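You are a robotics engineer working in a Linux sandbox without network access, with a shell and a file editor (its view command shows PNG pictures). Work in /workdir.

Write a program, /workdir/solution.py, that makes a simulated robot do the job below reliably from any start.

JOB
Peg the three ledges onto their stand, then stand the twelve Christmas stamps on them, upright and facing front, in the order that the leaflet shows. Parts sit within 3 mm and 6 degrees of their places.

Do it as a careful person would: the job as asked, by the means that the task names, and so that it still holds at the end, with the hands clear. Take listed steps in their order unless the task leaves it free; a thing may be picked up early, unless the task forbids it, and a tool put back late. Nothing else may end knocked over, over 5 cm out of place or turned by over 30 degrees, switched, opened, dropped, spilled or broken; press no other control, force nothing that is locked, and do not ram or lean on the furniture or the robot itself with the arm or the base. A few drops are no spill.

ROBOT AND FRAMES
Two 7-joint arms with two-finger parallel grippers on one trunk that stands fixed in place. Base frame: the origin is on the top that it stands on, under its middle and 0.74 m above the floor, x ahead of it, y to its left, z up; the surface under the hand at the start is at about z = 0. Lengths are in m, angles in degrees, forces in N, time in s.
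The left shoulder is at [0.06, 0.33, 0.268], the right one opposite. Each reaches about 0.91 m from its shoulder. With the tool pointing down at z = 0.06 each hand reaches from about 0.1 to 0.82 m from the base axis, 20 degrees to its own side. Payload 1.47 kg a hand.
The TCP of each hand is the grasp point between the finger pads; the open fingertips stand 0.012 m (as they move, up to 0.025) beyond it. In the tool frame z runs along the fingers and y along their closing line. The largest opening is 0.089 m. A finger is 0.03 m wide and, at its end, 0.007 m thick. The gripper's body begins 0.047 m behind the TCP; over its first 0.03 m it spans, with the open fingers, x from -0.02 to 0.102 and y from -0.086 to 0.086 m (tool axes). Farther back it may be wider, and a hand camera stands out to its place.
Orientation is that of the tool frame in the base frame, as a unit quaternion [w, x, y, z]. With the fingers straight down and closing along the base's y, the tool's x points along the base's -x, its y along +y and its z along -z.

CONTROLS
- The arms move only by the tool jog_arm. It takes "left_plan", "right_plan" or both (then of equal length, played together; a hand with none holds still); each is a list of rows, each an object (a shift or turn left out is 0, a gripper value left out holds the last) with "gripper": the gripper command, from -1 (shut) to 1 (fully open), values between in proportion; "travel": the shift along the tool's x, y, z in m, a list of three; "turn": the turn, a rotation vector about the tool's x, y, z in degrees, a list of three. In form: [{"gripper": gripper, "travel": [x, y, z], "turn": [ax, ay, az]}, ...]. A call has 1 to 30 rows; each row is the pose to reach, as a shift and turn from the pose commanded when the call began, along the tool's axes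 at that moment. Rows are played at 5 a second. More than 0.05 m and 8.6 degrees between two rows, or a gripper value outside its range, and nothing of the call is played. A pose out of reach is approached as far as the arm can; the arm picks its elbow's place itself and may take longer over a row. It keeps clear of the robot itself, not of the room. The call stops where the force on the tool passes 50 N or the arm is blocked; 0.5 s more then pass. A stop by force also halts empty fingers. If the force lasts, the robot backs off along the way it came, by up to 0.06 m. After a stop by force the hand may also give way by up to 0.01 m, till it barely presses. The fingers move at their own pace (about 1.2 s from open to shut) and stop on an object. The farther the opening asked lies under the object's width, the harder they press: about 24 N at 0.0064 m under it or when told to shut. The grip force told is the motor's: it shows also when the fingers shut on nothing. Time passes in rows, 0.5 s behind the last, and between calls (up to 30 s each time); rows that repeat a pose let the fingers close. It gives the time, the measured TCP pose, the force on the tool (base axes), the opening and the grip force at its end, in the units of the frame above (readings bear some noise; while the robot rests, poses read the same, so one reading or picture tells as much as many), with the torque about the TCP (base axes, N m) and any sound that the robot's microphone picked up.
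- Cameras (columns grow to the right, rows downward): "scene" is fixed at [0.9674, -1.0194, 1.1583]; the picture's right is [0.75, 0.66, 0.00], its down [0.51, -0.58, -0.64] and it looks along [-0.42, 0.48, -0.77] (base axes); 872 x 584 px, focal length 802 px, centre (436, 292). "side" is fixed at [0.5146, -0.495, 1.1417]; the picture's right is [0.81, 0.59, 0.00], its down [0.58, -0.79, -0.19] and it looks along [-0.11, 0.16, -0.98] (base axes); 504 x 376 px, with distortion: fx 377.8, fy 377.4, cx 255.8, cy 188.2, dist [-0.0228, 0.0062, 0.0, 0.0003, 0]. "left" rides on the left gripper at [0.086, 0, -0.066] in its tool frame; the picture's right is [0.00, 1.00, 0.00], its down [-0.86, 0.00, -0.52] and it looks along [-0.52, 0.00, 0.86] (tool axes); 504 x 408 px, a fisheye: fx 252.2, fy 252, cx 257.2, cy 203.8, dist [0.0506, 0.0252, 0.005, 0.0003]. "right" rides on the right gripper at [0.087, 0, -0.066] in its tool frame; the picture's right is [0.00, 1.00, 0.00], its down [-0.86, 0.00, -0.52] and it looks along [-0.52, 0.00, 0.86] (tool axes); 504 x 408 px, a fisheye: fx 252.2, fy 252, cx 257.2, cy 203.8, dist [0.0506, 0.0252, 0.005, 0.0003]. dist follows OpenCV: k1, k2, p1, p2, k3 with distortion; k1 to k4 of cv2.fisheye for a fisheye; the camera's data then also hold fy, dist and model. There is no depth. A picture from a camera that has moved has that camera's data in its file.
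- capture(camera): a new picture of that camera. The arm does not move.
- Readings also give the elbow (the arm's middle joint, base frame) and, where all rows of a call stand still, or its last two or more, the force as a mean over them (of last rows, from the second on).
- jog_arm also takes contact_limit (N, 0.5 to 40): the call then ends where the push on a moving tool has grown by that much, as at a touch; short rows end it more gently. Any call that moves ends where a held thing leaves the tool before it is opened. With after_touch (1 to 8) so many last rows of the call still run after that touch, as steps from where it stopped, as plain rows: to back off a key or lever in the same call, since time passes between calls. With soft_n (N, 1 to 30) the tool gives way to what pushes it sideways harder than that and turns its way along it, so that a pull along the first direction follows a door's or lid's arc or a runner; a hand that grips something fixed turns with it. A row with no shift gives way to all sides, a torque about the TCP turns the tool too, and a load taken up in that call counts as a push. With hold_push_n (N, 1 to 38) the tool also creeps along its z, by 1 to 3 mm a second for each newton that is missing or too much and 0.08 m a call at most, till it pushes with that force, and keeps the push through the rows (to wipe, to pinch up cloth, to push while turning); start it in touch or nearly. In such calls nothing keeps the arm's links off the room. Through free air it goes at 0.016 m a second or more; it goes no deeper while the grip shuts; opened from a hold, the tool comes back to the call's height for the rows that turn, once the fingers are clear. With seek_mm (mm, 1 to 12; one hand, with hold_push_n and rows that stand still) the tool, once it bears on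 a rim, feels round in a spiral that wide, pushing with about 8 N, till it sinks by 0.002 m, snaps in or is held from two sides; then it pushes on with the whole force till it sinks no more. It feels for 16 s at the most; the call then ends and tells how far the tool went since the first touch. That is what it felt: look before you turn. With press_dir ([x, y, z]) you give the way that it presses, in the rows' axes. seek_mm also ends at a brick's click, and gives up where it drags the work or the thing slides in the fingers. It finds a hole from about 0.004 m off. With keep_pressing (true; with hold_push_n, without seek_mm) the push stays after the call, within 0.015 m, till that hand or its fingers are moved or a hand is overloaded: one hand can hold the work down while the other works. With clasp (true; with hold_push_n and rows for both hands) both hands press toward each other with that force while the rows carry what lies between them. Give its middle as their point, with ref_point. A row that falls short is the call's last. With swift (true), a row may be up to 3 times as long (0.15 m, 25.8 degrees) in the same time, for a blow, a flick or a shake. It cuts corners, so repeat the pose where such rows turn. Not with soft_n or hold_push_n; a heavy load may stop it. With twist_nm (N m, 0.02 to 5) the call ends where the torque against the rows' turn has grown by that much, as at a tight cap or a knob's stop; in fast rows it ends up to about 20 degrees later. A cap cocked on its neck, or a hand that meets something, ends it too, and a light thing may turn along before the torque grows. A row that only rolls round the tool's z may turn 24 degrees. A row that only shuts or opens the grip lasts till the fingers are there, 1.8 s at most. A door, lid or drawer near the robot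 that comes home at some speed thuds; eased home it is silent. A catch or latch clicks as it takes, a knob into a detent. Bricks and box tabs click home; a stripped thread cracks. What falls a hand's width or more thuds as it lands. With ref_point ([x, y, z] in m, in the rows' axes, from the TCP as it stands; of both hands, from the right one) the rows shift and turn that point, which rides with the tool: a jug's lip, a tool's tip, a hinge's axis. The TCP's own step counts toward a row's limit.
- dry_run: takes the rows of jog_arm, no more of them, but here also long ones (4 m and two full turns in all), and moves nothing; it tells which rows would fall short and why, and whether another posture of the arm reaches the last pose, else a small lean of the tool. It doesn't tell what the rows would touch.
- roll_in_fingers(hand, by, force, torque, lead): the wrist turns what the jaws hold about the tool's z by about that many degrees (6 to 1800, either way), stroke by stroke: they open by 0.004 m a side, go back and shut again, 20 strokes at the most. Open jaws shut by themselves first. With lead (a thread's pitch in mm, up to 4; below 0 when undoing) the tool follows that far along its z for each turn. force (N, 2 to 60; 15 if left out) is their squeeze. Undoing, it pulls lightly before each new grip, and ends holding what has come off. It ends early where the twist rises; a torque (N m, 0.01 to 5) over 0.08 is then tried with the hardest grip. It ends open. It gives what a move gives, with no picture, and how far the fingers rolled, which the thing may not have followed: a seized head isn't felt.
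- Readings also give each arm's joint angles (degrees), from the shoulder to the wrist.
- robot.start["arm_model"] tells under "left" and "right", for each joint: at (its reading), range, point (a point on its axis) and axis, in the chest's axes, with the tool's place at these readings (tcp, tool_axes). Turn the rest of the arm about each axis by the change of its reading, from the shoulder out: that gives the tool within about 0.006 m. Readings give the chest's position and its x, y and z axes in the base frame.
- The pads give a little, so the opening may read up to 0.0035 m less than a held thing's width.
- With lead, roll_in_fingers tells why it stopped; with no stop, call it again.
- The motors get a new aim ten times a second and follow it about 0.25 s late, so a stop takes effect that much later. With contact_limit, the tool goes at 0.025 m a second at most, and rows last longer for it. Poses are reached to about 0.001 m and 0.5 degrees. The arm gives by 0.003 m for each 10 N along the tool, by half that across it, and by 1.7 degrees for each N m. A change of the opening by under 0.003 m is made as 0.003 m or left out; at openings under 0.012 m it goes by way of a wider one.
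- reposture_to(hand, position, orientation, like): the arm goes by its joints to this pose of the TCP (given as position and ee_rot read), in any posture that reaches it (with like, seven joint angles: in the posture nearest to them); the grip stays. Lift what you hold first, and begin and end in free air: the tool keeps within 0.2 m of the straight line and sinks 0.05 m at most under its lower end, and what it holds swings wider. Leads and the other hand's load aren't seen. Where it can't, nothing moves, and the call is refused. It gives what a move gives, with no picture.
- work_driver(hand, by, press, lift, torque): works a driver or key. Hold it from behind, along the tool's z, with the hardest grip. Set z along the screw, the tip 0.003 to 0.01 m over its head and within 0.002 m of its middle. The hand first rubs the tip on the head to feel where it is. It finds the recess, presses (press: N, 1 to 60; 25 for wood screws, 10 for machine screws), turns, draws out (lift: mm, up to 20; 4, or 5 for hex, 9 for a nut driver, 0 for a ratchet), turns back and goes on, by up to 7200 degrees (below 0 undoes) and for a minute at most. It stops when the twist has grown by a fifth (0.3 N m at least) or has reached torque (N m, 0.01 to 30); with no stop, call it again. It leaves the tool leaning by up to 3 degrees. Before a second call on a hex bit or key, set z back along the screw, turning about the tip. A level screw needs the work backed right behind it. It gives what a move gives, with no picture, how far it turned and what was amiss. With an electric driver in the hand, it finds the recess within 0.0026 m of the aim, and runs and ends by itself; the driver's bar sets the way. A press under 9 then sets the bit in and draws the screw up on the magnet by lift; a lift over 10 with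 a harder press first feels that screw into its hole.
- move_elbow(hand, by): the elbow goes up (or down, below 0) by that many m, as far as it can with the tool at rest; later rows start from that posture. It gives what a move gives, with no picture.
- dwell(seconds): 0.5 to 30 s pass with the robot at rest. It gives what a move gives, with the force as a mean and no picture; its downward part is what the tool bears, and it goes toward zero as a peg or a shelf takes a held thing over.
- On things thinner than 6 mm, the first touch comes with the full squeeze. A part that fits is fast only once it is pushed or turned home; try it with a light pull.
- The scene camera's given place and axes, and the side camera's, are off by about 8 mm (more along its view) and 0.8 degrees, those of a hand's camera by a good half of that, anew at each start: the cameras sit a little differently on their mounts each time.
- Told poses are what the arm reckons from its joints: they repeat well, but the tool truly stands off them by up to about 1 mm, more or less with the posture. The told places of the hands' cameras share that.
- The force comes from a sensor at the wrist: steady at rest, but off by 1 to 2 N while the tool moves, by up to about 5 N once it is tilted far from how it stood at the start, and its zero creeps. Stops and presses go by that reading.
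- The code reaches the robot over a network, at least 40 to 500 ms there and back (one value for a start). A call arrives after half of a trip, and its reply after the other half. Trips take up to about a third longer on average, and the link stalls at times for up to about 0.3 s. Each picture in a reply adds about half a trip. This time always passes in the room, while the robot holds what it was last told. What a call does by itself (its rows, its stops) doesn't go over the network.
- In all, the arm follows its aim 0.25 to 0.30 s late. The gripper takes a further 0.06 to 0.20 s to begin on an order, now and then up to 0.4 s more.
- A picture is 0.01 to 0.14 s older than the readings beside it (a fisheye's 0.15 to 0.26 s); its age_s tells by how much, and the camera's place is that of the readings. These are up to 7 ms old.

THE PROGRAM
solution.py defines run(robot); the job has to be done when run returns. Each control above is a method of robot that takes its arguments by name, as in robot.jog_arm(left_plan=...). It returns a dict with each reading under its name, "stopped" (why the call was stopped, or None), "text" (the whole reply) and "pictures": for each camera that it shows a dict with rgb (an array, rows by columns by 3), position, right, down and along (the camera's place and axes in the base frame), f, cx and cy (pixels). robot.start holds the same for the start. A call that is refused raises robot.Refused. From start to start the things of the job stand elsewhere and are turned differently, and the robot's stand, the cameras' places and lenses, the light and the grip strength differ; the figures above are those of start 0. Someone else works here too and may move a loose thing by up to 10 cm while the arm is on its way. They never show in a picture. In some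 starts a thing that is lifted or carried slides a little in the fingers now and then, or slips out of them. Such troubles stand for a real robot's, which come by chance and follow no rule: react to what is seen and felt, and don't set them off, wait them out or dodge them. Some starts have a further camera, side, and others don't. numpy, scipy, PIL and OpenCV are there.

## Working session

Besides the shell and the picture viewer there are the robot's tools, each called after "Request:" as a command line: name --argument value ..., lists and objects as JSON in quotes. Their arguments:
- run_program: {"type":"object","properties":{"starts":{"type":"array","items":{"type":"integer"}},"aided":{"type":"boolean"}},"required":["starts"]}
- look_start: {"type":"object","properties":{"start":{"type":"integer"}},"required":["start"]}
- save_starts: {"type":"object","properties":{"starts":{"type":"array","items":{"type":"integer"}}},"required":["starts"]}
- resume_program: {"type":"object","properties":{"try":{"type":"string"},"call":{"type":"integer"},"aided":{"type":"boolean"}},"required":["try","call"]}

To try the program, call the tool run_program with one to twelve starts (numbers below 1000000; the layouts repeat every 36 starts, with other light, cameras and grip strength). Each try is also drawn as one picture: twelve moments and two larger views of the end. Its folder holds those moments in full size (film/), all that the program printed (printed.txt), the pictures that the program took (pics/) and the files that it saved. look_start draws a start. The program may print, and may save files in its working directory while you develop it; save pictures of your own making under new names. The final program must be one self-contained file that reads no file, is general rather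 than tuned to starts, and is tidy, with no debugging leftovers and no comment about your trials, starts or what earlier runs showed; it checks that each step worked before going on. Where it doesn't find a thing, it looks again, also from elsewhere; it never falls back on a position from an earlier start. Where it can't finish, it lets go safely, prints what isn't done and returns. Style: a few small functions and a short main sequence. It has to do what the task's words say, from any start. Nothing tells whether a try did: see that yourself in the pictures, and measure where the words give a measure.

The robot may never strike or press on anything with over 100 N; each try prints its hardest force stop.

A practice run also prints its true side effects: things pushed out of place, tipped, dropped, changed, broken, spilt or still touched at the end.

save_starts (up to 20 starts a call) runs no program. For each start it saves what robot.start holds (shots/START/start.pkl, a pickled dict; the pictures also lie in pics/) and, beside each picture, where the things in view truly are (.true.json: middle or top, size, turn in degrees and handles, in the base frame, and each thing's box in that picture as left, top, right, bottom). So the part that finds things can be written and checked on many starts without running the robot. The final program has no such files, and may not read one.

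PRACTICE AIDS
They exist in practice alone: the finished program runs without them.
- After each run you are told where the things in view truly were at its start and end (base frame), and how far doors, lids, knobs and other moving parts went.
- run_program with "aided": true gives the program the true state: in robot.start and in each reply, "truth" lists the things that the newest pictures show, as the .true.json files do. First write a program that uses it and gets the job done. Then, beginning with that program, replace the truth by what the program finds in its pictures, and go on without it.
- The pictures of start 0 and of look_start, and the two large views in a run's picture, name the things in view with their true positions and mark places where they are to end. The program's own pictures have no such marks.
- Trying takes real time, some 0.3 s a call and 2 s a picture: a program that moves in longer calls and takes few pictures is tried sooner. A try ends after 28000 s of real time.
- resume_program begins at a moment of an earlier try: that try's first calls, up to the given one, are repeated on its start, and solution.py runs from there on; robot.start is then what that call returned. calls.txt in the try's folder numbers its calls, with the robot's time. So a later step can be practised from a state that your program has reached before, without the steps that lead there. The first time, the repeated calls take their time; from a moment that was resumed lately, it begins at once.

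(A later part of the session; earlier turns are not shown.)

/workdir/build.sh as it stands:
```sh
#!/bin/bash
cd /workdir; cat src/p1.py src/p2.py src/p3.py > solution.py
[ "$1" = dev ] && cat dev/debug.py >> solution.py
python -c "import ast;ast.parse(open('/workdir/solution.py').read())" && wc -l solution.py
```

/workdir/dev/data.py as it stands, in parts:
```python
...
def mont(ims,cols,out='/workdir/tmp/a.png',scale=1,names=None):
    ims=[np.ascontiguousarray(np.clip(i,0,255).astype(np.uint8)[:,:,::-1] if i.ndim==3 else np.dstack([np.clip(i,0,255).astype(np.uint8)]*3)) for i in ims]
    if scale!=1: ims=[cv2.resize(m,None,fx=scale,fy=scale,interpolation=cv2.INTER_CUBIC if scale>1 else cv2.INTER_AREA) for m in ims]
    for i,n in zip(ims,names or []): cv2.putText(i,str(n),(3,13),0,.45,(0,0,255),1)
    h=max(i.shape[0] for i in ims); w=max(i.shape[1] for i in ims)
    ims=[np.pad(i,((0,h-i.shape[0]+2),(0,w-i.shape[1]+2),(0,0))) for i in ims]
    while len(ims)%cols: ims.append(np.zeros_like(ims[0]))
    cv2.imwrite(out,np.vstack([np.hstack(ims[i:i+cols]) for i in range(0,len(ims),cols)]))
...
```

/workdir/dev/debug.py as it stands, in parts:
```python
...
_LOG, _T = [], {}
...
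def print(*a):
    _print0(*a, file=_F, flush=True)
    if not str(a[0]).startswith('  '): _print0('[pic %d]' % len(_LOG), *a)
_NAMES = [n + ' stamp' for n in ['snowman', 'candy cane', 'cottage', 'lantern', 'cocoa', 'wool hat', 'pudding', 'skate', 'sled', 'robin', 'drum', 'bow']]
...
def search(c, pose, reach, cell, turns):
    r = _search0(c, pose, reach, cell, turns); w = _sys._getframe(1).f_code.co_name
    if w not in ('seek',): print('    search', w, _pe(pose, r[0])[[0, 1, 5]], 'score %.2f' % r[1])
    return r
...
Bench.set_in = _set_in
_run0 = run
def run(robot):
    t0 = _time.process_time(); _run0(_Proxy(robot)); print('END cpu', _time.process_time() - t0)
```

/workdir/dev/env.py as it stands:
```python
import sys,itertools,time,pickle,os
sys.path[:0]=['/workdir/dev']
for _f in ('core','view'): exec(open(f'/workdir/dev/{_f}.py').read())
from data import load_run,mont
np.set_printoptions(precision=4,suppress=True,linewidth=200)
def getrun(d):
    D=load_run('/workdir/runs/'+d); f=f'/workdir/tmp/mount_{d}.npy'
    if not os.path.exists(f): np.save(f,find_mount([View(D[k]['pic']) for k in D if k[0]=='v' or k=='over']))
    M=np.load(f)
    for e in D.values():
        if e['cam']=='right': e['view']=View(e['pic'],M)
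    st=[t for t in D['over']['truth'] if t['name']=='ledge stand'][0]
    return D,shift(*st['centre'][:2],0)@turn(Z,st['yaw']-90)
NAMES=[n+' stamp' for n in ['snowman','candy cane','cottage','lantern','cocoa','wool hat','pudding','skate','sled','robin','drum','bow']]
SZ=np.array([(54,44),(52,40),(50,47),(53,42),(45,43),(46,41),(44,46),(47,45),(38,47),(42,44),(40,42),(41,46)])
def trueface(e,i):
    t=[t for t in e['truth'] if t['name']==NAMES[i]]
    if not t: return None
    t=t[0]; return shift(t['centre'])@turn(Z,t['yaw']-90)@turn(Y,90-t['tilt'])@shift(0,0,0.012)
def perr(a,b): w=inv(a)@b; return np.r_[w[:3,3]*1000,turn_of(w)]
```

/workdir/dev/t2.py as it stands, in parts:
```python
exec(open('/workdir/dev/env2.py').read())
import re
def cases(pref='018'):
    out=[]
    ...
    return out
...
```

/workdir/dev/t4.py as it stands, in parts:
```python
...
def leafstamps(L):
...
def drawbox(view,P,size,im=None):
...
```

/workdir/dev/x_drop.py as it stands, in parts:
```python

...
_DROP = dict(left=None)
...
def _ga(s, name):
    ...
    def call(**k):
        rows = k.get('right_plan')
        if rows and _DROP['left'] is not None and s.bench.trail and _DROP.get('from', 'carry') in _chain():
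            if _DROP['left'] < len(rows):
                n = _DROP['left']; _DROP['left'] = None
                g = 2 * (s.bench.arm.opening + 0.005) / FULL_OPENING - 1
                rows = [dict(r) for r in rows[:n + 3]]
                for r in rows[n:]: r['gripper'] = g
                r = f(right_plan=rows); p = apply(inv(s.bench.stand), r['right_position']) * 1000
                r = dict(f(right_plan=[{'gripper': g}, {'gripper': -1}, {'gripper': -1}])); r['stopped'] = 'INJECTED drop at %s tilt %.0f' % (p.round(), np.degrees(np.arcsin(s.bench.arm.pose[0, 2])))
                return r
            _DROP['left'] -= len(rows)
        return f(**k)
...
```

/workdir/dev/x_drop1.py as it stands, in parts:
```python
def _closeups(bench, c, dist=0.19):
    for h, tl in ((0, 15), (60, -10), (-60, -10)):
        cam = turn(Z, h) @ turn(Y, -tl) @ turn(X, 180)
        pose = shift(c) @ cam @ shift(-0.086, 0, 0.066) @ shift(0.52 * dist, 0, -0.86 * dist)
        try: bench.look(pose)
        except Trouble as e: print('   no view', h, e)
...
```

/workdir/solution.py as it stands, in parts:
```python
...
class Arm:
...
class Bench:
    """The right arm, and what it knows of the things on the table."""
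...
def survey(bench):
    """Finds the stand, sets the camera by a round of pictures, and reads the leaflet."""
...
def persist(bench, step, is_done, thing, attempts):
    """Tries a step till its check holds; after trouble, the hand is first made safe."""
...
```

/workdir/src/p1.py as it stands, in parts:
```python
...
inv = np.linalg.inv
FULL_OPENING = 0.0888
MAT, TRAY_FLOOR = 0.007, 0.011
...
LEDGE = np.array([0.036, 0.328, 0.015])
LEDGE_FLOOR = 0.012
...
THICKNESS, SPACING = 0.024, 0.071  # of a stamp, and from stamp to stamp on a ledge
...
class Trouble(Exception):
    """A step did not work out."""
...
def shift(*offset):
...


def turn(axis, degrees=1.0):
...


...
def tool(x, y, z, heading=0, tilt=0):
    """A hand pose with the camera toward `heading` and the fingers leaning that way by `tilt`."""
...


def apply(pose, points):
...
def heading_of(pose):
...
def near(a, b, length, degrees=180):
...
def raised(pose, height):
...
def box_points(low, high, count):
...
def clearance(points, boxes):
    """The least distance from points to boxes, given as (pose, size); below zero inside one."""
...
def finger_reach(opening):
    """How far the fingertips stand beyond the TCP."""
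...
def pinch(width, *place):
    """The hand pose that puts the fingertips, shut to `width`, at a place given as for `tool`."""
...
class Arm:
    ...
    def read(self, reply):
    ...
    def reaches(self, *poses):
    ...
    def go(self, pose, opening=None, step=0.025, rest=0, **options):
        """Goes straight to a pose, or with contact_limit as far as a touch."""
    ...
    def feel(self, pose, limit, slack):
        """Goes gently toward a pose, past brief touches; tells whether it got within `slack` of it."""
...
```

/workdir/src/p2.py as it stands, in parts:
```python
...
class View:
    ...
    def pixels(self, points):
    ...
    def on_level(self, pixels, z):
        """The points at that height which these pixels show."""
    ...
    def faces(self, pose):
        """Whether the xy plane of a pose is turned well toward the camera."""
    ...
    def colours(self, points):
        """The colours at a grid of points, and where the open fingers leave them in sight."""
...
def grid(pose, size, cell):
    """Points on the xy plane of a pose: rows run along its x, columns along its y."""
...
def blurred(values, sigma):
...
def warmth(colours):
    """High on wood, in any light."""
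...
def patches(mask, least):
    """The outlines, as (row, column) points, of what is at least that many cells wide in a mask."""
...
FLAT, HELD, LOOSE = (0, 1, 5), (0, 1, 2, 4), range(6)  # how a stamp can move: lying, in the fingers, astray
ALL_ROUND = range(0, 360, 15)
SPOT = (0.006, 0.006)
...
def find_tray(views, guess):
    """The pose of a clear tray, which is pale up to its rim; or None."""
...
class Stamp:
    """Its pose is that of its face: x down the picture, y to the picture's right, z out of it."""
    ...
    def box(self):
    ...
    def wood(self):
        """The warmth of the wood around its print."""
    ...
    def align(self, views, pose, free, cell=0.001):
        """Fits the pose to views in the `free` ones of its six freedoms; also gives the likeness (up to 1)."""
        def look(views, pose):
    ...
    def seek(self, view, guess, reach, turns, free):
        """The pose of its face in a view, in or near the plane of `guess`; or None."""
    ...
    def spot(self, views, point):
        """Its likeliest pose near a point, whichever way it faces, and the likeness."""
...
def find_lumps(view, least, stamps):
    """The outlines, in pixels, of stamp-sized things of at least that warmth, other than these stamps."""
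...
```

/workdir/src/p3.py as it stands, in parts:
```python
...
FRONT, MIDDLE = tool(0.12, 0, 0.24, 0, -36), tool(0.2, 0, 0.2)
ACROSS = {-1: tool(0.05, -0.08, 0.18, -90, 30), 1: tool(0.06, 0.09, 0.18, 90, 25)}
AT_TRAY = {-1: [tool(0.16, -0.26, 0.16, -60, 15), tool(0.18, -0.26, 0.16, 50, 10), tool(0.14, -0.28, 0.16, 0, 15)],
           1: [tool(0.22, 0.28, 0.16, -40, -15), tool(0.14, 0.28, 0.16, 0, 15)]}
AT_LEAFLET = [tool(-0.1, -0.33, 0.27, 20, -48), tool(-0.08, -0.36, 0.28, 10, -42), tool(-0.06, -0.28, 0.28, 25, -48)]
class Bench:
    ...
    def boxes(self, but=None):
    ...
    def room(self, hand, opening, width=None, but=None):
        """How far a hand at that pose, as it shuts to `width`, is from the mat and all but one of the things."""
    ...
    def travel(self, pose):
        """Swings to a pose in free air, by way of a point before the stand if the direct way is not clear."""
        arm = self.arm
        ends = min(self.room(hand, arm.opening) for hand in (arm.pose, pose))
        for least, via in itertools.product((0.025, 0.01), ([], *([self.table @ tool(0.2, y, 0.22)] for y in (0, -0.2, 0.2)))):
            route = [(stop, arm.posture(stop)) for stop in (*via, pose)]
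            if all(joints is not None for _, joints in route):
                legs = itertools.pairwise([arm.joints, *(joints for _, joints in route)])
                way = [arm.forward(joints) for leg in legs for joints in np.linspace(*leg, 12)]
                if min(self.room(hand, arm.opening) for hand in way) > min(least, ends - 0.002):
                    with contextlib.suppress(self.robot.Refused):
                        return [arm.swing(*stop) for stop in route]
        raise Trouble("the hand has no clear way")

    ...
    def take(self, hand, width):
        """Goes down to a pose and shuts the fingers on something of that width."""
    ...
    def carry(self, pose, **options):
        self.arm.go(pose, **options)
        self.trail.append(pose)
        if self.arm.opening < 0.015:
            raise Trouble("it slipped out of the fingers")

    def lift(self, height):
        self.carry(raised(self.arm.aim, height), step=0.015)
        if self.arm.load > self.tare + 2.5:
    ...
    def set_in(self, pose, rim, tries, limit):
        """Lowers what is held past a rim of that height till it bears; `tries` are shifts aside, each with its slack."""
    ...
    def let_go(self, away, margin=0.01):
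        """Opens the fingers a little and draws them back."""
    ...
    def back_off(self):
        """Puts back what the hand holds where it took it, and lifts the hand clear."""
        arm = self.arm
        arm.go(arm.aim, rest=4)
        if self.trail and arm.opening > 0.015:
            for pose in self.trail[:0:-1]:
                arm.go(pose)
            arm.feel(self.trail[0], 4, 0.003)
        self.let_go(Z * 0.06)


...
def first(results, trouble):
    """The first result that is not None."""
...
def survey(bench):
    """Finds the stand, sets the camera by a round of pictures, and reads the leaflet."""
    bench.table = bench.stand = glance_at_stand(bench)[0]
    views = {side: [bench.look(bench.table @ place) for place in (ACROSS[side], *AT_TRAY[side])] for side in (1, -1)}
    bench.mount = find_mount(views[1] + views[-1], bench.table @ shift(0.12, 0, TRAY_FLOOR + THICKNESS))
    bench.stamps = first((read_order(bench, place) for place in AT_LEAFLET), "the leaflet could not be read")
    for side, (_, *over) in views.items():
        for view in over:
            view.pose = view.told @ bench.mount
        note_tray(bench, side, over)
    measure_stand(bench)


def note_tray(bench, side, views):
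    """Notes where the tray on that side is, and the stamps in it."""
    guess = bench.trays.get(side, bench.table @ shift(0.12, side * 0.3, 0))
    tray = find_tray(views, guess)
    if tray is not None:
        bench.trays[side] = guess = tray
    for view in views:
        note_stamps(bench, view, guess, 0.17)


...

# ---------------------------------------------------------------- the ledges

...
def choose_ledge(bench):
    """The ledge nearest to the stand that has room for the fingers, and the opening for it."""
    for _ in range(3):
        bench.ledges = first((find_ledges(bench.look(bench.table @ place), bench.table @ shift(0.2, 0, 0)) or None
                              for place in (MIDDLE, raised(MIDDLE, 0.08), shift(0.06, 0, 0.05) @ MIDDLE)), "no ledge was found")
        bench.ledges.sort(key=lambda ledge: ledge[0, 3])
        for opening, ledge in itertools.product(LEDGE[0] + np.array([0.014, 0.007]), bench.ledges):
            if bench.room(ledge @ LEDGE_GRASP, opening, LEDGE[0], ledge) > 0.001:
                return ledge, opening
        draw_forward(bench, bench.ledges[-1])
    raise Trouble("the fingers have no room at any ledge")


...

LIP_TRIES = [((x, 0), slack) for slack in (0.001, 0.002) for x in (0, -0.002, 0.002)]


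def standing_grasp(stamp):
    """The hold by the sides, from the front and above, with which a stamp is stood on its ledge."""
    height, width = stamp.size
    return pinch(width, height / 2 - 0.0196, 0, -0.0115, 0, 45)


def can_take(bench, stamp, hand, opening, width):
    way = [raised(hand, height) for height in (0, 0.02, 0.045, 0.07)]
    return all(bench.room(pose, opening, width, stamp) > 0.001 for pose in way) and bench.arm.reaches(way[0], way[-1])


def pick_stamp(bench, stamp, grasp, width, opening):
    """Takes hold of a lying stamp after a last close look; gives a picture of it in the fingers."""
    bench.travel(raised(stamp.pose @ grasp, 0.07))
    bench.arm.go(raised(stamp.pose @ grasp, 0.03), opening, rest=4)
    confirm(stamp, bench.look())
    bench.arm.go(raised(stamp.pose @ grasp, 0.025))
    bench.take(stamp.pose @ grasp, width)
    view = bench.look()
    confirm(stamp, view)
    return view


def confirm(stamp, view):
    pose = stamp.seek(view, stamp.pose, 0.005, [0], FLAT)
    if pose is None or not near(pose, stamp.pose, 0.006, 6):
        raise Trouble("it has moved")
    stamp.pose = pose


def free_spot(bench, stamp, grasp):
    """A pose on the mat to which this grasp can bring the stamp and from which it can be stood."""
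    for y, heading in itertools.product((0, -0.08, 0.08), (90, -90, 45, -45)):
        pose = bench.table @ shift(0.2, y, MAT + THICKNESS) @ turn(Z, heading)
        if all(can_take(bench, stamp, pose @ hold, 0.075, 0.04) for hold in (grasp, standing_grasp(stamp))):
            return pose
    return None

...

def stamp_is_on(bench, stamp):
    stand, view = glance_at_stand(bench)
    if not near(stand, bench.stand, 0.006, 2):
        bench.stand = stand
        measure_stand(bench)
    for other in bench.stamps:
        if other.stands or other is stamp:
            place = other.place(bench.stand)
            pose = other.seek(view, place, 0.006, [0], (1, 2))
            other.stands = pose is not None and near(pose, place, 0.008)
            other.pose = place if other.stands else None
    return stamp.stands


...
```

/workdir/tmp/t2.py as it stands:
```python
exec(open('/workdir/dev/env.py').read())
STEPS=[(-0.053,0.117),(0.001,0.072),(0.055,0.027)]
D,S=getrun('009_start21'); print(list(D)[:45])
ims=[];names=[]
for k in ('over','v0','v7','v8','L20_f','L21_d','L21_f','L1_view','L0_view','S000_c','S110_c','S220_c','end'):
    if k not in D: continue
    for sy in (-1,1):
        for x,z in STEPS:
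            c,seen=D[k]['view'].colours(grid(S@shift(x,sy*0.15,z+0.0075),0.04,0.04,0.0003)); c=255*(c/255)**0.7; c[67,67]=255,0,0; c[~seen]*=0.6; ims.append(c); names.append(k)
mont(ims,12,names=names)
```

View /workdir/tmp/a.png

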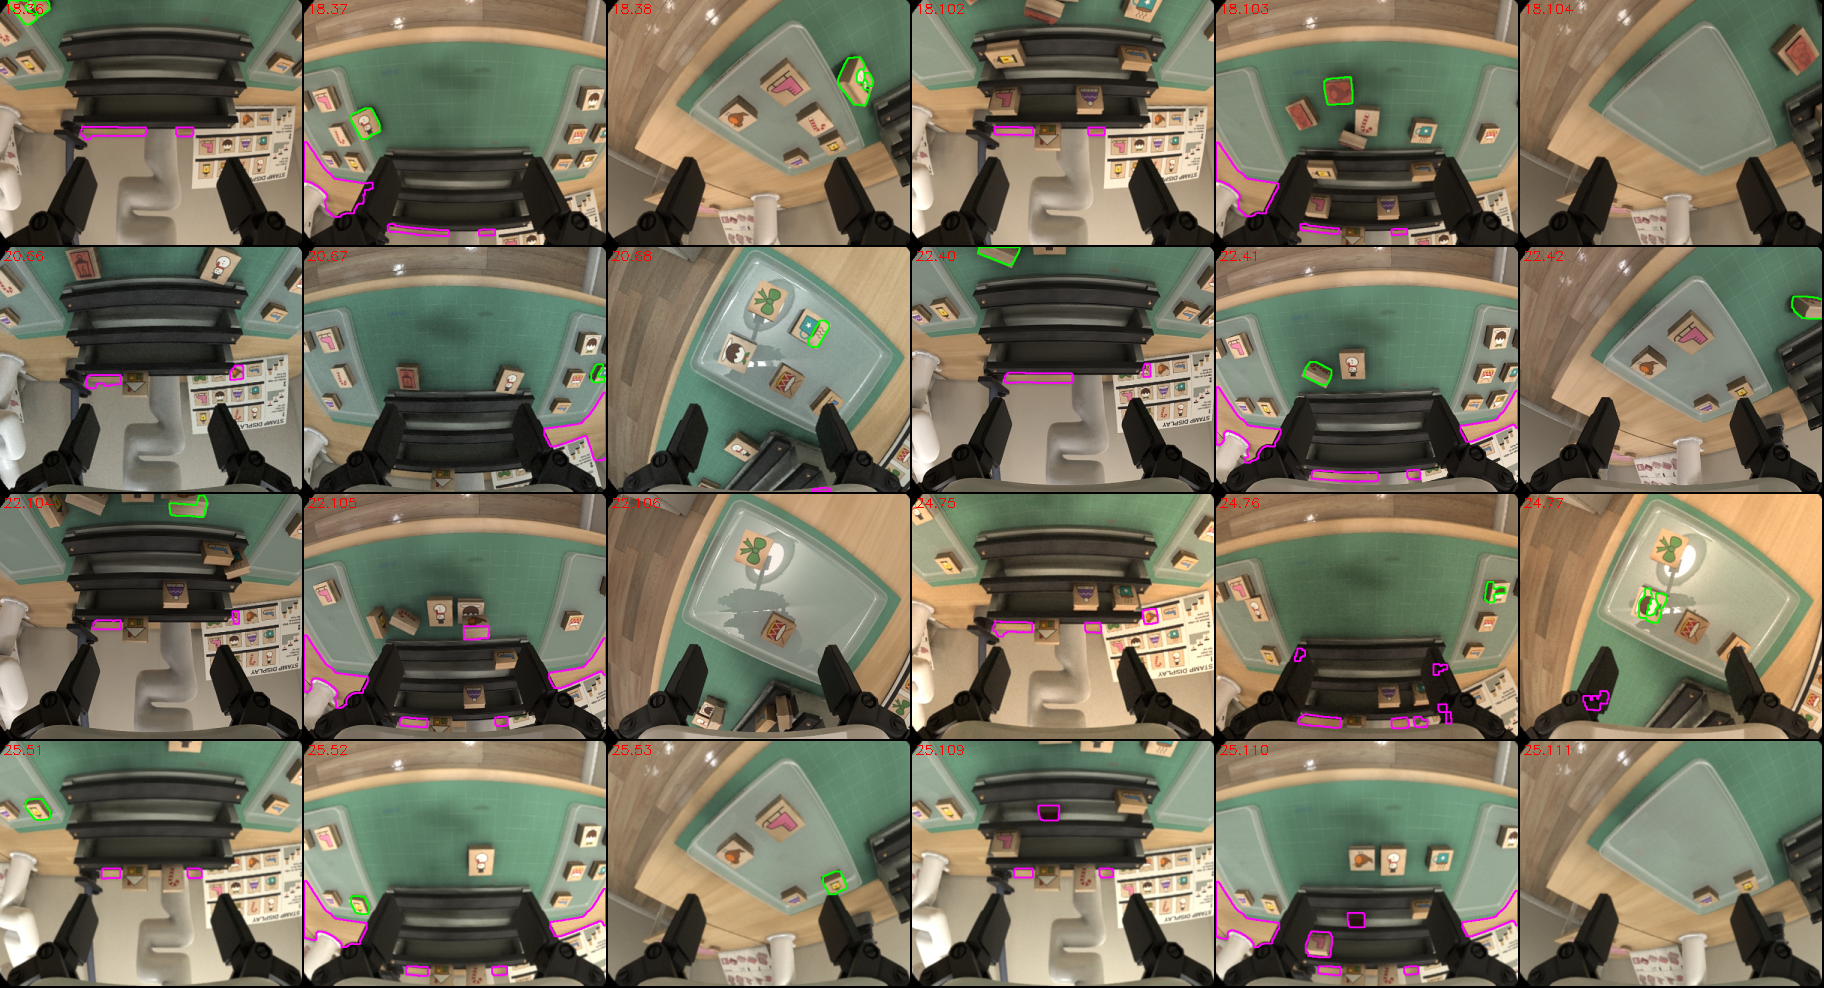

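```bash
cd /workdir && python - <<'EOF'
import re
p=open('src/p3.py').read()
def rep(a,b,cnt=1):
    global p
    assert p.count(a)==cnt,(a,p.count(a))
    p=p.replace(a,b)
def cut(start,end,new):
    global p
    i=p.index(start); j=p.index(end,i); p=p[:i]+new+p[j:]

rep('''AT_TRAY = {-1: [tool(0.16, -0.26, 0.16, -60, 15), tool(0.18, -0.26, 0.16, 50, 10), tool(0.14, -0.28, 0.16, 0, 15)],
           1: [tool(0.22, 0.28, 0.16, -40, -15), tool(0.14, 0.28, 0.16, 0, 15)]}''',
'''OVER = {-1: [tool(0.16, -0.26, 0.16, -60, 15), tool(0.18, -0.26, 0.16, 50, 10), tool(0.14, -0.28, 0.16, 0, 15)],
        0: [MIDDLE, raised(MIDDLE, 0.08), shift(0.06, 0, 0.05) @ MIDDLE],
        1: [tool(0.22, 0.28, 0.16, -40, -15), tool(0.14, 0.28, 0.16, 0, 15)]}  # the two trays and the mat between''')
rep('''        ends = min(self.room(hand, arm.opening) for hand in (arm.pose, pose))
''','''        ends = min(self.room(arm.pose, arm.opening), max(self.room(pose, arm.opening), 0.002))
''')
rep('''        self.arm.go(pose, **options)
        self.trail.append(pose)
        if self.arm.opening < 0.015:
            raise Trouble("it slipped out of the fingers")
''','''        self.arm.go(pose, **options)
        if self.arm.opening < 0.015:
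            raise Trouble("it slipped out of the fingers")
        if not near(self.arm.pose, pose, 0.006):
            raise Trouble("it met something on its way")
        self.trail.append(pose)
''')
rep('''        arm.go(arm.aim, rest=4)
        if self.trail and arm.opening > 0.015:
            for pose in self.trail[:0:-1]:
                arm.go(pose)
            arm.feel(self.trail[0], 4, 0.003)
''','''        with contextlib.suppress(Trouble):
            arm.go(arm.aim, rest=4)
            if self.trail and arm.opening > 0.015:
                for pose in self.trail[:0:-1]:
                    arm.go(pose)
                arm.feel(self.trail[0], 4, 0.003)
''')
rep("(ACROSS[side], *AT_TRAY[side])","(ACROSS[side], *OVER[side])")
rep("        note_tray(bench, side, over)\n","        note_area(bench, side, over)\n")
cut('def note_tray(','# ---------------------------------------------------------------- the ledges','''def on_floor(bench, pose):
    """The pose of a stamp that lies face up there, in a tray or on the mat."""
    in_tray = any(all(abs((inv(tray) @ pose)[:2, 3]) < (0.14, 0.095)) for tray in bench.trays.values())
    return shift(*pose[:2, 3], (TRAY_FLOOR if in_tray else MAT) + THICKNESS) @ turn(Z, heading_of(pose))


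def note_area(bench, side, views):
    """Notes the tray on that side of the table (none in the middle), and the stamps that lie face up there."""
    middle = bench.table @ shift(0.12, side * 0.3, 0)
    tray = find_tray(views, middle) if side else None
    if tray is not None:
        bench.trays[side] = tray
    for view, stamp in itertools.product(views, bench.stamps):
        pose = None if stamp.stands else stamp.seek(view, on_floor(bench, middle), 0.2, ALL_ROUND, FLAT)
        if pose is not None:
            stamp.pose = stamp.align([view], on_floor(bench, pose), FLAT)[0]


def examine(bench, stamp, point):
    """The stamp's pose from close looks at a point from several sides, or None."""
    views = []
    for heading in (0, 70, -70, 140, -140):
        place = tool(*point, heading, -10) @ shift(0.013, 0, -0.097)
        if bench.room(place, FULL_OPENING) > 0.01 and bench.arm.reaches(place):
            views.append(bench.look(place))
            pose, likeness = stamp.spot(views, point) if len(views) > 1 else (None, 0)
            if likeness > 0.95:
                break
    if len(views) < 2:
        return None
    if likeness < 0.85:
        pose = find_back(views[0], stamp, on_floor(bench, shift(point)))
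    elif near(pose, on_floor(bench, pose), 0.005, 10):
        pose = stamp.align(views, on_floor(bench, pose), FLAT)[0]
    return pose


def strays(bench, stamp, views):
    """The places on the mat or the stand, front ones first, of wooden things other than the known stamps."""
    points = []
    for view in views:
        for outline in find_lumps(view, stamp.wood() - 0.05, bench.stamps):
            ray = view.on_level((outline.min(0) + outline.max(0)) / 2, np.arange(0.19, 0.02, -0.004)[:, None])
            point = next((point for point in ray if clearance([point], bench.boxes()[:3]) < 0.01), ray[-1])
            x, y, _ = apply(inv(bench.table), point)
            if -0.08 < x < 0.3 and abs(y) < 0.42 and all(np.linalg.norm(point - other) > 0.03 for other in points):
                points.append(point)
    return sorted(points, key=lambda point: -point[0])


def hunt(bench, stamp):
    """Looks over the table till the stamp is found, however it lies."""
    views = []
    for side in sorted(OVER, key=lambda side: abs((inv(bench.table) @ bench.arm.pose)[1, 3] - side * 0.3)):
        views += [bench.look(bench.table @ place) for place in OVER[side]]
        note_area(bench, side, views[-len(OVER[side]):])
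        if stamp.pose is not None:
            stamp.pose = examine(bench, stamp, stamp.box()[0][:3, 3])
        if stamp.pose is not None:
            return
    stamp.pose = first((examine(bench, stamp, point) for point in strays(bench, stamp, views)), "it was not found")


''')
rep('''                              for place in (MIDDLE, raised(MIDDLE, 0.08), shift(0.06, 0, 0.05) @ MIDDLE)), "no ledge was found")''','''                              for place in OVER[0]), "no ledge was found")''')
cut('LIP_TRIES =','def stamp_is_on','''LIP_TRIES = [((x, 0), slack) for slack in (0.001, 0.002) for x in (0, -0.002, 0.002)]
# Ways to move a stamp: the fingers' tilt from its face, and how far from lying flat it is set down.
MOVES = [(0, 0), (20, 0), (-20, 0), (45, 0), (70, 25), (90, 35), (110, 90), (135, 90), (155, 100)]


def standing_grasp(stamp):
    """The hold by the sides, from the front and above, with which a stamp is stood on its ledge."""
    height, width = stamp.size
    return pinch(width, height / 2 - 0.0196, 0, -0.0115, 0, 45)


def above(hand, height):
    """A pose over a grasp, in the plane between the fingers."""
    return shift((Z - hand[:3, 1] * hand[2, 1]) * height) @ hand


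def can_take(bench, stamp, hand, opening, width):
    way = [above(hand, height) for height in (0, 0.02, 0.045, 0.07)]
    return (abs(hand[2, 1]) < 0.45 and all(bench.room(pose, opening, width, stamp) > 0.001 for pose in way)
            and bench.arm.reaches(way[0], way[-1]))


def confirm(stamp, view):
    if view.faces(stamp.pose):
        pose = stamp.seek(view, stamp.pose, 0.005, [0], FLAT)
        if pose is None or not near(pose, stamp.pose, 0.006, 6):
            raise Trouble("it has moved")
        stamp.pose = pose


def pick_stamp(bench, stamp, grasp, width, opening):
    """Takes hold of a stamp after a last close look; gives a picture of it in the fingers."""
    bench.travel(above(stamp.pose @ grasp, 0.07))
    bench.arm.go(above(stamp.pose @ grasp, 0.03), opening, rest=4)
    confirm(stamp, bench.look())
    bench.arm.go(above(stamp.pose @ grasp, 0.025))
    bench.take(stamp.pose @ grasp, width)
    return bench.look()


def free_spot(bench, stamp, grasp, lean):
    """The hand pose at which this grasp sets the stamp down on the mat with room to take it again, or None."""
    corners = box_points((*-stamp.size / 2, -THICKNESS), (*stamp.size / 2, 0), 2)
    for y, heading in itertools.product((0, -0.08, 0.08), (90, -90, 45, -45)):
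        flat = on_floor(bench, bench.table @ shift(0.2, y, 0) @ turn(Z, heading))
        pose = flat @ turn(grasp[:3, 1], -lean)
        hand = raised(pose @ grasp, MAT - apply(pose, corners)[:, 2].min())
        if all(can_take(bench, stamp, hold, 0.075, 0.04) for hold in (hand, flat @ standing_grasp(stamp))):
            return hand
    return None


def bring_out(bench, stamp):
    """Moves a stamp that the standing grasp cannot take to the free mat, and turns its face upward."""
    for (tilt, lean), margin, quarter in itertools.product(MOVES, (0.016, 0.006), range(4)):
        width = stamp.size[1 - quarter % 2]
        grasp = pinch(width, 0, 0, -0.014, 90 * quarter, tilt)
        if can_take(bench, stamp, stamp.pose @ grasp, width + margin, width):
            hand = free_spot(bench, stamp, grasp, lean)
            if hand is not None:
                break
    else:
        raise Trouble("the fingers have no room at it")
    pick_stamp(bench, stamp, grasp, width, width + margin)
    stamp.pose = None
    bench.lift(0.07)
    bench.travel(raised(hand, 0.07))
    bench.trail = [hand]
    bench.carry(raised(hand, 0.012))
    bench.arm.feel(raised(hand, -0.004), 2, 0.008)
    bench.let_go(Z * 0.06)
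    stamp.pose = examine(bench, stamp, apply(hand, Z * finger_reach(width)))


def make_ready(bench, stamp):
    """Finds the stamp and moves it till the standing grasp can take it; gives the opening for that."""
    for _ in range(4):
        if stamp.pose is None:
            hunt(bench, stamp)
        if near(stamp.pose, on_floor(bench, stamp.pose), 0.001, 1) and abs(heading_of(stamp.pose)) < 100:
            for opening in stamp.size[1] + np.array([0.016, 0.008]):
                if can_take(bench, stamp, stamp.pose @ standing_grasp(stamp), opening, stamp.size[1]):
                    return opening
        bring_out(bench, stamp)
    raise Trouble("it does not come to lie flat and free")


def stand_stamp(bench, stamp):
    arm, place, opening = bench.arm, stamp.place(bench.stand), make_ready(bench, stamp)
    view = pick_stamp(bench, stamp, standing_grasp(stamp), stamp.size[1], opening)
    confirm(stamp, view)
    held, grasp = Stamp(stamp.row, stamp.column, stamp.size, (view, stamp.pose)), inv(stamp.pose) @ arm.pose
    bench.lift(0.05)
    bench.carry(tool(*arm.aim[:3, 3], heading_of(stamp.pose), 15))
    for y in (np.clip((inv(bench.stand) @ arm.aim)[1, 3], -0.17, 0.17), (inv(bench.stand) @ place)[1, 3]):
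        bench.carry(bench.stand @ tool(0.16, y, 0.085, 0, 15))
    for offset, guard in (((-0.03, 0, 0.06), {}), ((-0.014, 0, 0), {"contact_limit": 6})):
        bench.carry(place @ shift(offset) @ grasp, rest=2, **guard)
        view = bench.look()
        pose = held.seek(view, arm.pose @ inv(grasp), 0.008, [0], HELD)
        if pose is None or not near(arm.pose, pose @ standing_grasp(stamp), 0.015, 12):
            raise Trouble("it has slid in the fingers")
        grasp = inv(held.align([view], pose, HELD, 0.0004)[0]) @ arm.pose
    bench.set_in(place @ grasp, LEDGE[2] - LEDGE_FLOOR, LIP_TRIES, 2)
    bench.let_go(arm.aim[:3, 2] * -0.05)
    arm.go(arm.aim @ shift(0, 0, -0.05))


''')
open('src/p3.py','w').write(p)
q=open('src/p2.py').read()
q+='''

def find_back(view, stamp, level):
    """The pose of a stamp that lies with its red rubber up at about that pose, or None."""
    for outline in find_lumps(view, stamp.wood() + 0.12, []):
        middle, sides, angle = cv2.minAreaRect(view.on_level(outline, level[2, 3])[:, :2].astype(np.float32))
        if np.linalg.norm(middle - level[:2, 3]) < 0.03 and min(sides) > 0.03:
            crosswise = (sides[0] > sides[1]) != (stamp.size[0] > stamp.size[1])
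            return shift(*middle, level[2, 3] - THICKNESS) @ turn(Z, angle + 90 * crosswise) @ turn(X, 180)
    return None
'''
open('src/p2.py','w').write(q)
d=open('dev/debug.py').read()
d=d.replace("if w not in ('seek',)","if w not in ('scan',)")
d=d.replace("_run0 = run\n","""_spot0 = Stamp.spot
def _spot(self, views, point):
    p, l = _spot0(self, views, point); t = _T.get(_NAMES[self.row * 4 + self.column])
    print('    SPOT', self, len(views), 'like %.2f' % l, 'tilt %.0f' % np.degrees(np.arccos(p[2, 2])), 'err', t and (apply(p, [0, 0, -0.012]) - t[0]['centre']) * 1000, 'point err', t and (point - t[0]['centre']) * 1000); return p, l
Stamp.spot = _spot
_fsp0 = free_spot
def free_spot(bench, stamp, grasp, lean):
    r = _fsp0(bench, stamp, grasp, lean); print('    MOVE', stamp, 'tilt %.0f lean %d' % (np.degrees(np.arccos(-grasp[2, 2])), lean), r is not None); return r
_run0 = run
""")
open('dev/debug.py','w').write(d)
EOF
./build.sh dev
cat > dev/t7.py <<'EOF'
__name__='x'
import sys; ARG=sys.argv[1:]; sys.argv=sys.argv[:1]
exec(open('/workdir/dev/t4.py').read())
C=cases(); SS={}; ims=[]; names=[]
for c in C:
    if not c['ks']: continue
    L=c['L']; st=SS.setdefault(c['d'],None) or leafstamps(L); SS[c['d']]=st; s=st[c['i']]
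    t=[t for k in c['ks'] for t in L[k]['truth'] if t['name']==NAMES[c['i']]]
    if not t: continue
    t=t[0]; v=L[c['ks'][-1]]['view']
    p=find_back(v,s,shift(*t['centre'][:2],max(0.031,min(0.035,t['centre'][2]+0.012))))
    if p is not None:
        print(c['d'],c['ks'][-1],(apply(p,[0,0,-.012])-t['centre'])*1000,'yaw',(heading_of(p)-t['yaw']+45)%90-45,t['tilt'],s.size*1000)
        ims.append(cv2.getRectSubPix(drawbox(v,p,s.size),(170,150),tuple(map(float,v.pixels(t['centre']))))); names.append(c['d'][9:])
print(len(C)); mont(ims,8,names=names)
EOF
python dev/t7.py
```

```text
1053 solution.py
018_start18 108 [ 0.21 -2.17  0.  ] yaw 0.13439297676086426 90 [43.08 43.46]
42
```

View /workdir/tmp/a.png

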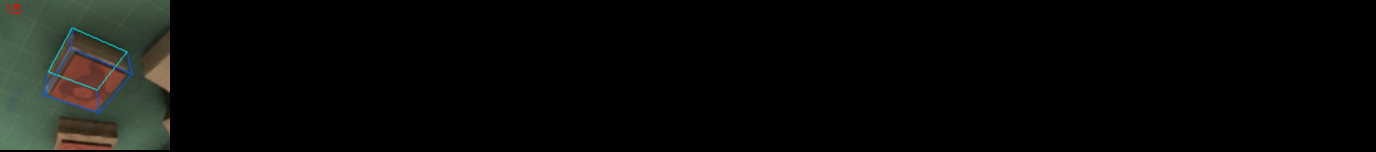

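```bash
cd /workdir && cat > dev/t7.py <<'EOF'
__name__='x'
import sys; ARG=sys.argv[1:]; sys.argv=sys.argv[:1]
exec(open('/workdir/dev/t4.py').read())
C=cases(); SS={}; ims=[]; names=[]
for c in C:
    if not c['ks']: continue
    L=c['L']; st=SS.setdefault(c['d'],None) or leafstamps(L); SS[c['d']]=st; s=st[c['i']]
    t=[t for k in c['ks'] for t in L[k]['truth'] if t['name']==NAMES[c['i']]]
    if not t: continue
    t=t[0]
    for k in c['ks']:
        v=L[k]['view']; w=np.median(warmth(v.colours(grid(shift(t['centre'])@shift(0,0,.012),(.02,.02),.001))[0]))
        if w>s.wood()+0.09 and t['tilt']>80 or (c['d'][9:],c['i']) in (('20',3),):
            p=find_back(v,s,shift(*t['centre'][:2],max(0.031,min(0.035,t['centre'][2]+0.012))))
            print(c['d'],k,'wood %.2f w %.2f'%(s.wood(),w),t['centre'][2],p is not None)
            m=(blurred(warmth(v.rgb),1.5)>s.wood()+0.12)[...,None]*np.uint8(255)*np.ones(3,np.uint8)
            for im in (v.rgb.astype(np.uint8),m): ims.append(cv2.getRectSubPix(im,(150,130),tuple(map(float,v.pixels(t['centre']))))); names.append(c['d'][9:]+'.%d'%k)
mont(ims,10,names=names)
EOF
python dev/t7.py
```

```text
018_start18 63 wood 0.22 w 0.48 0.053 False
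018_start18 64 wood 0.22 w 0.49 0.053 False
018_start18 65 wood 0.22 w 0.51 0.053 False
018_start18 106 wood 0.23 w 0.37 0.019 True
018_start18 107 wood 0.23 w 0.35 0.019 False
018_start18 108 wood 0.23 w 0.37 0.019 True
018_start20 60 wood 0.14 w 0.31 0.019 False
018_start20 61 wood 0.14 w 0.30 0.019 False
018_start20 62 wood 0.14 w 0.33 0.019 False
018_start20 86 wood 0.15 w 0.29 0.019 True
018_start20 87 wood 0.15 w 0.26 0.019 True
018_start20 88 wood 0.15 w 0.26 0.019 False
018_start20 105 wood 0.15 w 0.36 0.023 False
018_start20 106 wood 0.15 w 0.34 0.023 False
018_start20 107 wood 0.15 w 0.37 0.023 False
018_start24 60 wood 0.24 w 0.48 0.023 False
018_start24 61 wood 0.24 w 0.51 0.023 False
018_start24 62 wood 0.24 w 0.54 0.023 False
018_start24 106 wood 0.27 w 0.47 0.019 False
018_start24 107 wood 0.27 w 0.48 0.019 False
018_start24 108 wood 0.27 w 0.50 0.019 False
018_start25 55 wood 0.19 w 0.42 0.023 False
018_start25 56 wood 0.19 w 0.42 0.023 False
018_start25 57 wood 0.19 w 0.47 0.023 False
018_start25 103 wood 0.20 w 0.41 0.019 False
018_start25 104 wood 0.20 w 0.40 0.019 False
018_start25 105 wood 0.20 w 0.43 0.019 False
018_start26 57 wood 0.15 w 0.45 0.019 False
018_start26 58 wood 0.15 w 0.43 0.019 False
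018_start26 59 wood 0.15 w 0.44 0.019 False
018_start26 95 wood 0.17 w 0.38 0.043 False
018_start26 96 wood 0.17 w 0.37 0.043 False
018_start26 97 wood 0.17 w 0.39 0.043 False
```

View /workdir/tmp/a.png

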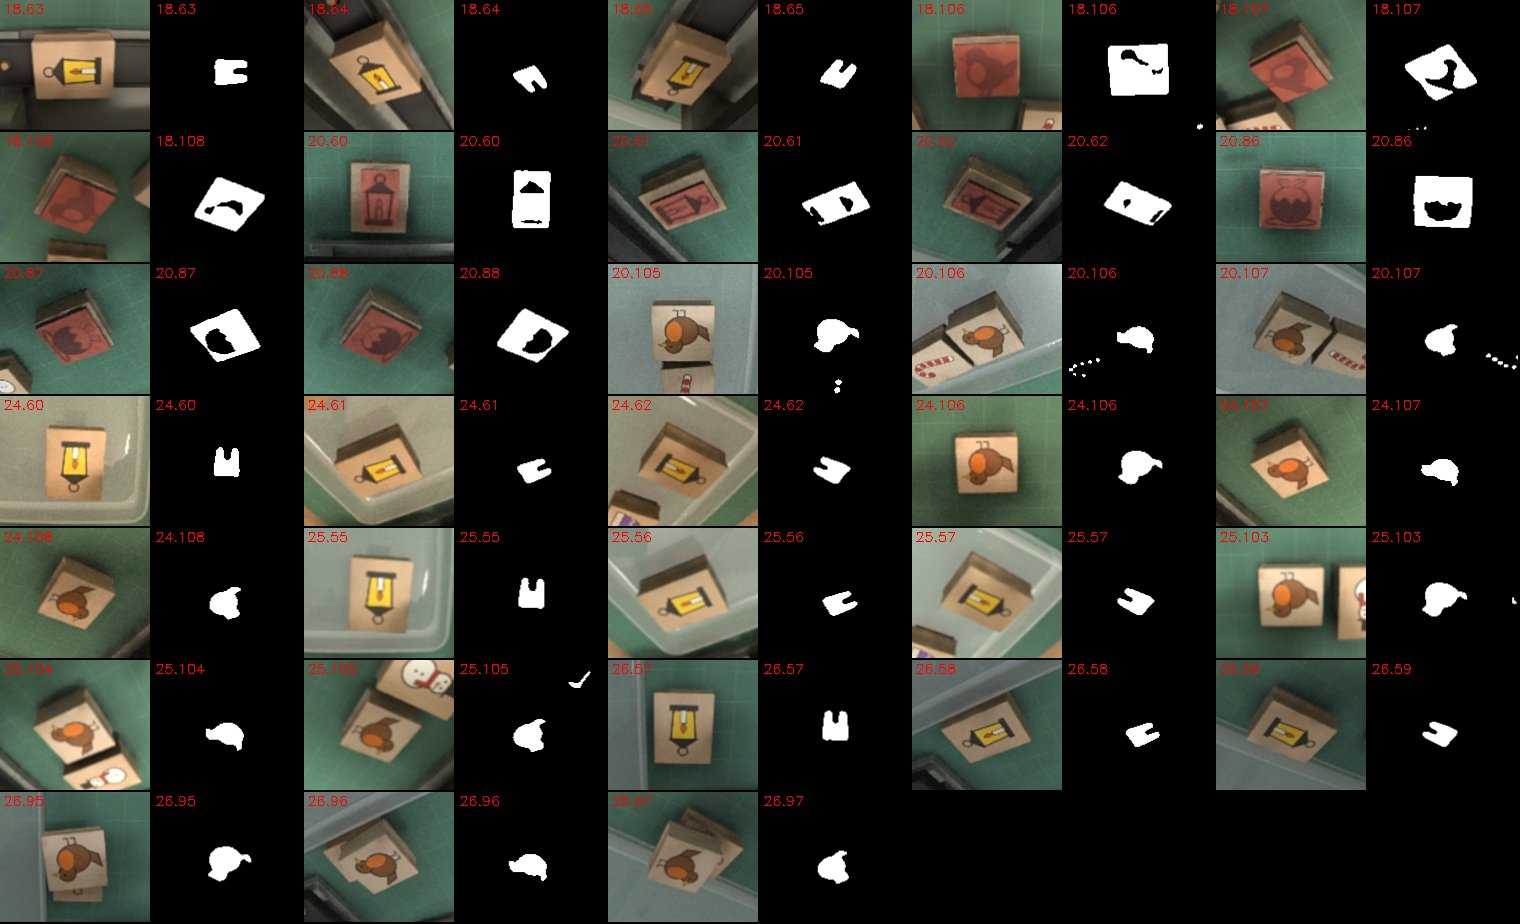

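```bash
cd /workdir && python - <<'EOF'
q=open('src/p2.py').read()
q=q[:q.index('def find_back')]+'''def find_back(view, stamp, level):
    """The pose of a stamp that lies with its red rubber up at about that pose, or None."""
    red = blurred(warmth(view.colours(grid(level, (0.12, 0.12), 0.001))[0]), 1) > stamp.wood() + 0.1
    for outline in patches(red, 3):
        middle, sides, angle = cv2.minAreaRect(outline)
        if min(sides) > 15 and max(sides) > 30 and cv2.contourArea(outline) > 0.8 * np.prod(sides):
            crosswise = (sides[0] > sides[1]) != (stamp.size[0] > stamp.size[1])
            return level @ shift(*np.divide(middle, 1000) - 0.06, -THICKNESS) @ turn(Z, angle + 90 * crosswise) @ turn(X, 180)
    return None
'''
open('src/p2.py','w').write(q)
EOF
cat > dev/t7.py <<'EOF'
__name__='x'
import sys; ARG=sys.argv[1:]; sys.argv=sys.argv[:1]
exec(open('/workdir/dev/t4.py').read())
C=cases(); SS={}; ims=[]; names=[]
for c in C:
    if not c['ks']: continue
    L=c['L']; st=SS.setdefault(c['d'],None) or leafstamps(L); SS[c['d']]=st; s=st[c['i']]
    t=[t for k in c['ks'] for t in L[k]['truth'] if t['name']==NAMES[c['i']]]
    if not t: continue
    t=t[0]
    for k in c['ks']:
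        v=L[k]['view']
        p=find_back(v,s,shift(*t['centre'][:2]+np.array([.01,-.008]),max(0.031,min(0.035,t['centre'][2]+0.012))))
        if p is not None: print(c['d'],k,(apply(p,[0,0,-.012])-t['centre'])*1000,'yaw %.0f'%((heading_of(p)-t['yaw']+135)%180-45),t['tilt'],s.size*1000)
EOF
python dev/t7.py; ./build.sh dev; cat > dev/x_drop3.py <<'EOF'
def _run0(robot):
    bench, left = Bench(robot), Arm(robot, "left")
    left.go(shift(0.36, 0.5, 0.34) @ turn(Z, 45) @ shift(-left.aim[:3, 3]) @ left.aim, step=0.04)
    survey(bench)
    for row in (2, 1, 0): persist(bench, peg_ledge, ledge_is_on, row, 5)
    bench.ledges = []
    rnd = _random.Random(int(robot.start['right_position'][0] * 1e6) + int(robot.start['pictures']['right']['rgb'].sum()))
    for i, stamp in enumerate(bench.stamps):
        _DROP['left'] = rnd.randint(3, 30) if i % 3 == 0 else rnd.randint(12, 40) if i % 3 == 1 else None
        if not persist(bench, stand_stamp, stamp_is_on, stamp, 3):
            t = _T[_NAMES[i]][0]; print('FAILED', i, (apply(inv(bench.stand), t['centre']) * 1000).round(), t['yaw'], t['tilt']); return
_hunt0 = hunt
def hunt(bench, stamp):
    try: _hunt0(bench, stamp)
    finally:
        t = _T[_NAMES[stamp.row * 4 + stamp.column]][0]; print('at', (apply(inv(bench.stand), t['centre']) * 1000).round(), t['tilt'], 'est', None if stamp.pose is None else '%.0f' % np.degrees(np.arccos(stamp.pose[2, 2])))
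EOF
python - <<'EOF'
s=open('/workdir/dev/x_drop.py').read()
s=s.replace("r['stopped'] = 'INJECTED drop at %s tilt %.0f' % (p.round(), np.degrees(np.arcsin(s.bench.arm.pose[0, 2])))","r['stopped'] = 'INJ z%.0f' % p[2]")
s=s[:s.index('def _closeups')]
open('/workdir/dev/x_drop.py','w').write(s)
EOF
cat dev/x_drop.py dev/x_drop3.py >> solution.py
```

```text
018_start18 87 [-8.27  1.79 -9.  ] yaw -0 41 [45.   45.77]
018_start18 106 [-0.59  0.02  0.  ] yaw 0 90 [43.08 43.46]
018_start18 107 [-0.5  1.5  0. ] yaw -3 90 [43.08 43.46]
018_start18 108 [ 0.33 -2.12  0.  ] yaw -1 90 [43.08 43.46]
018_start20 60 [1.5 0.5 0. ] yaw 2 90 [53.08 41.15]
018_start20 61 [1.98 1.54 0.  ] yaw -0 90 [53.08 41.15]
018_start20 62 [ 1.5 -1.5  0. ] yaw 2 90 [53.08 41.15]
018_start20 86 [-0.53 -0.16  0.  ] yaw 0 90 [45.   45.77]
018_start20 87 [0.59 1.7  0.  ] yaw 1 90 [45.   45.77]
018_start20 88 [ 0.27 -1.59 -0.  ] yaw 1 90 [45.   45.77]
1054 solution.pyTraceback (most recent call last):
  File "<stdin>", line 3, in <module>
ValueError: substring not found
```

```bash
cd /workdir && python - <<'EOF'
s=open('/workdir/dev/x_drop.py').read()
s=s.replace("r['stopped'] = 'INJECTED drop at %s tilt %.0f' % (p.round(), np.degrees(np.arcsin(s.bench.arm.pose[0, 2])))","r['stopped'] = 'INJ z%.0f' % p[2]")
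open('/workdir/dev/x_drop.py','w').write(s)
EOF
./build.sh dev; cat dev/x_drop.py dev/x_drop3.py >> solution.py; tail -22 solution.py | head -8
```

```text
1054 solution.py
                r = dict(f(right_plan=[{'gripper': g}, {'gripper': -1}, {'gripper': -1}])); r['stopped'] = 'INJ z%.0f' % p[2]
                return r
            _DROP['left'] -= len(rows)
        return f(**k)
    return call
_Proxy.__getattr__ = _ga
def _run0(robot):
    bench, left = Bench(robot), Arm(robot, "left")
```

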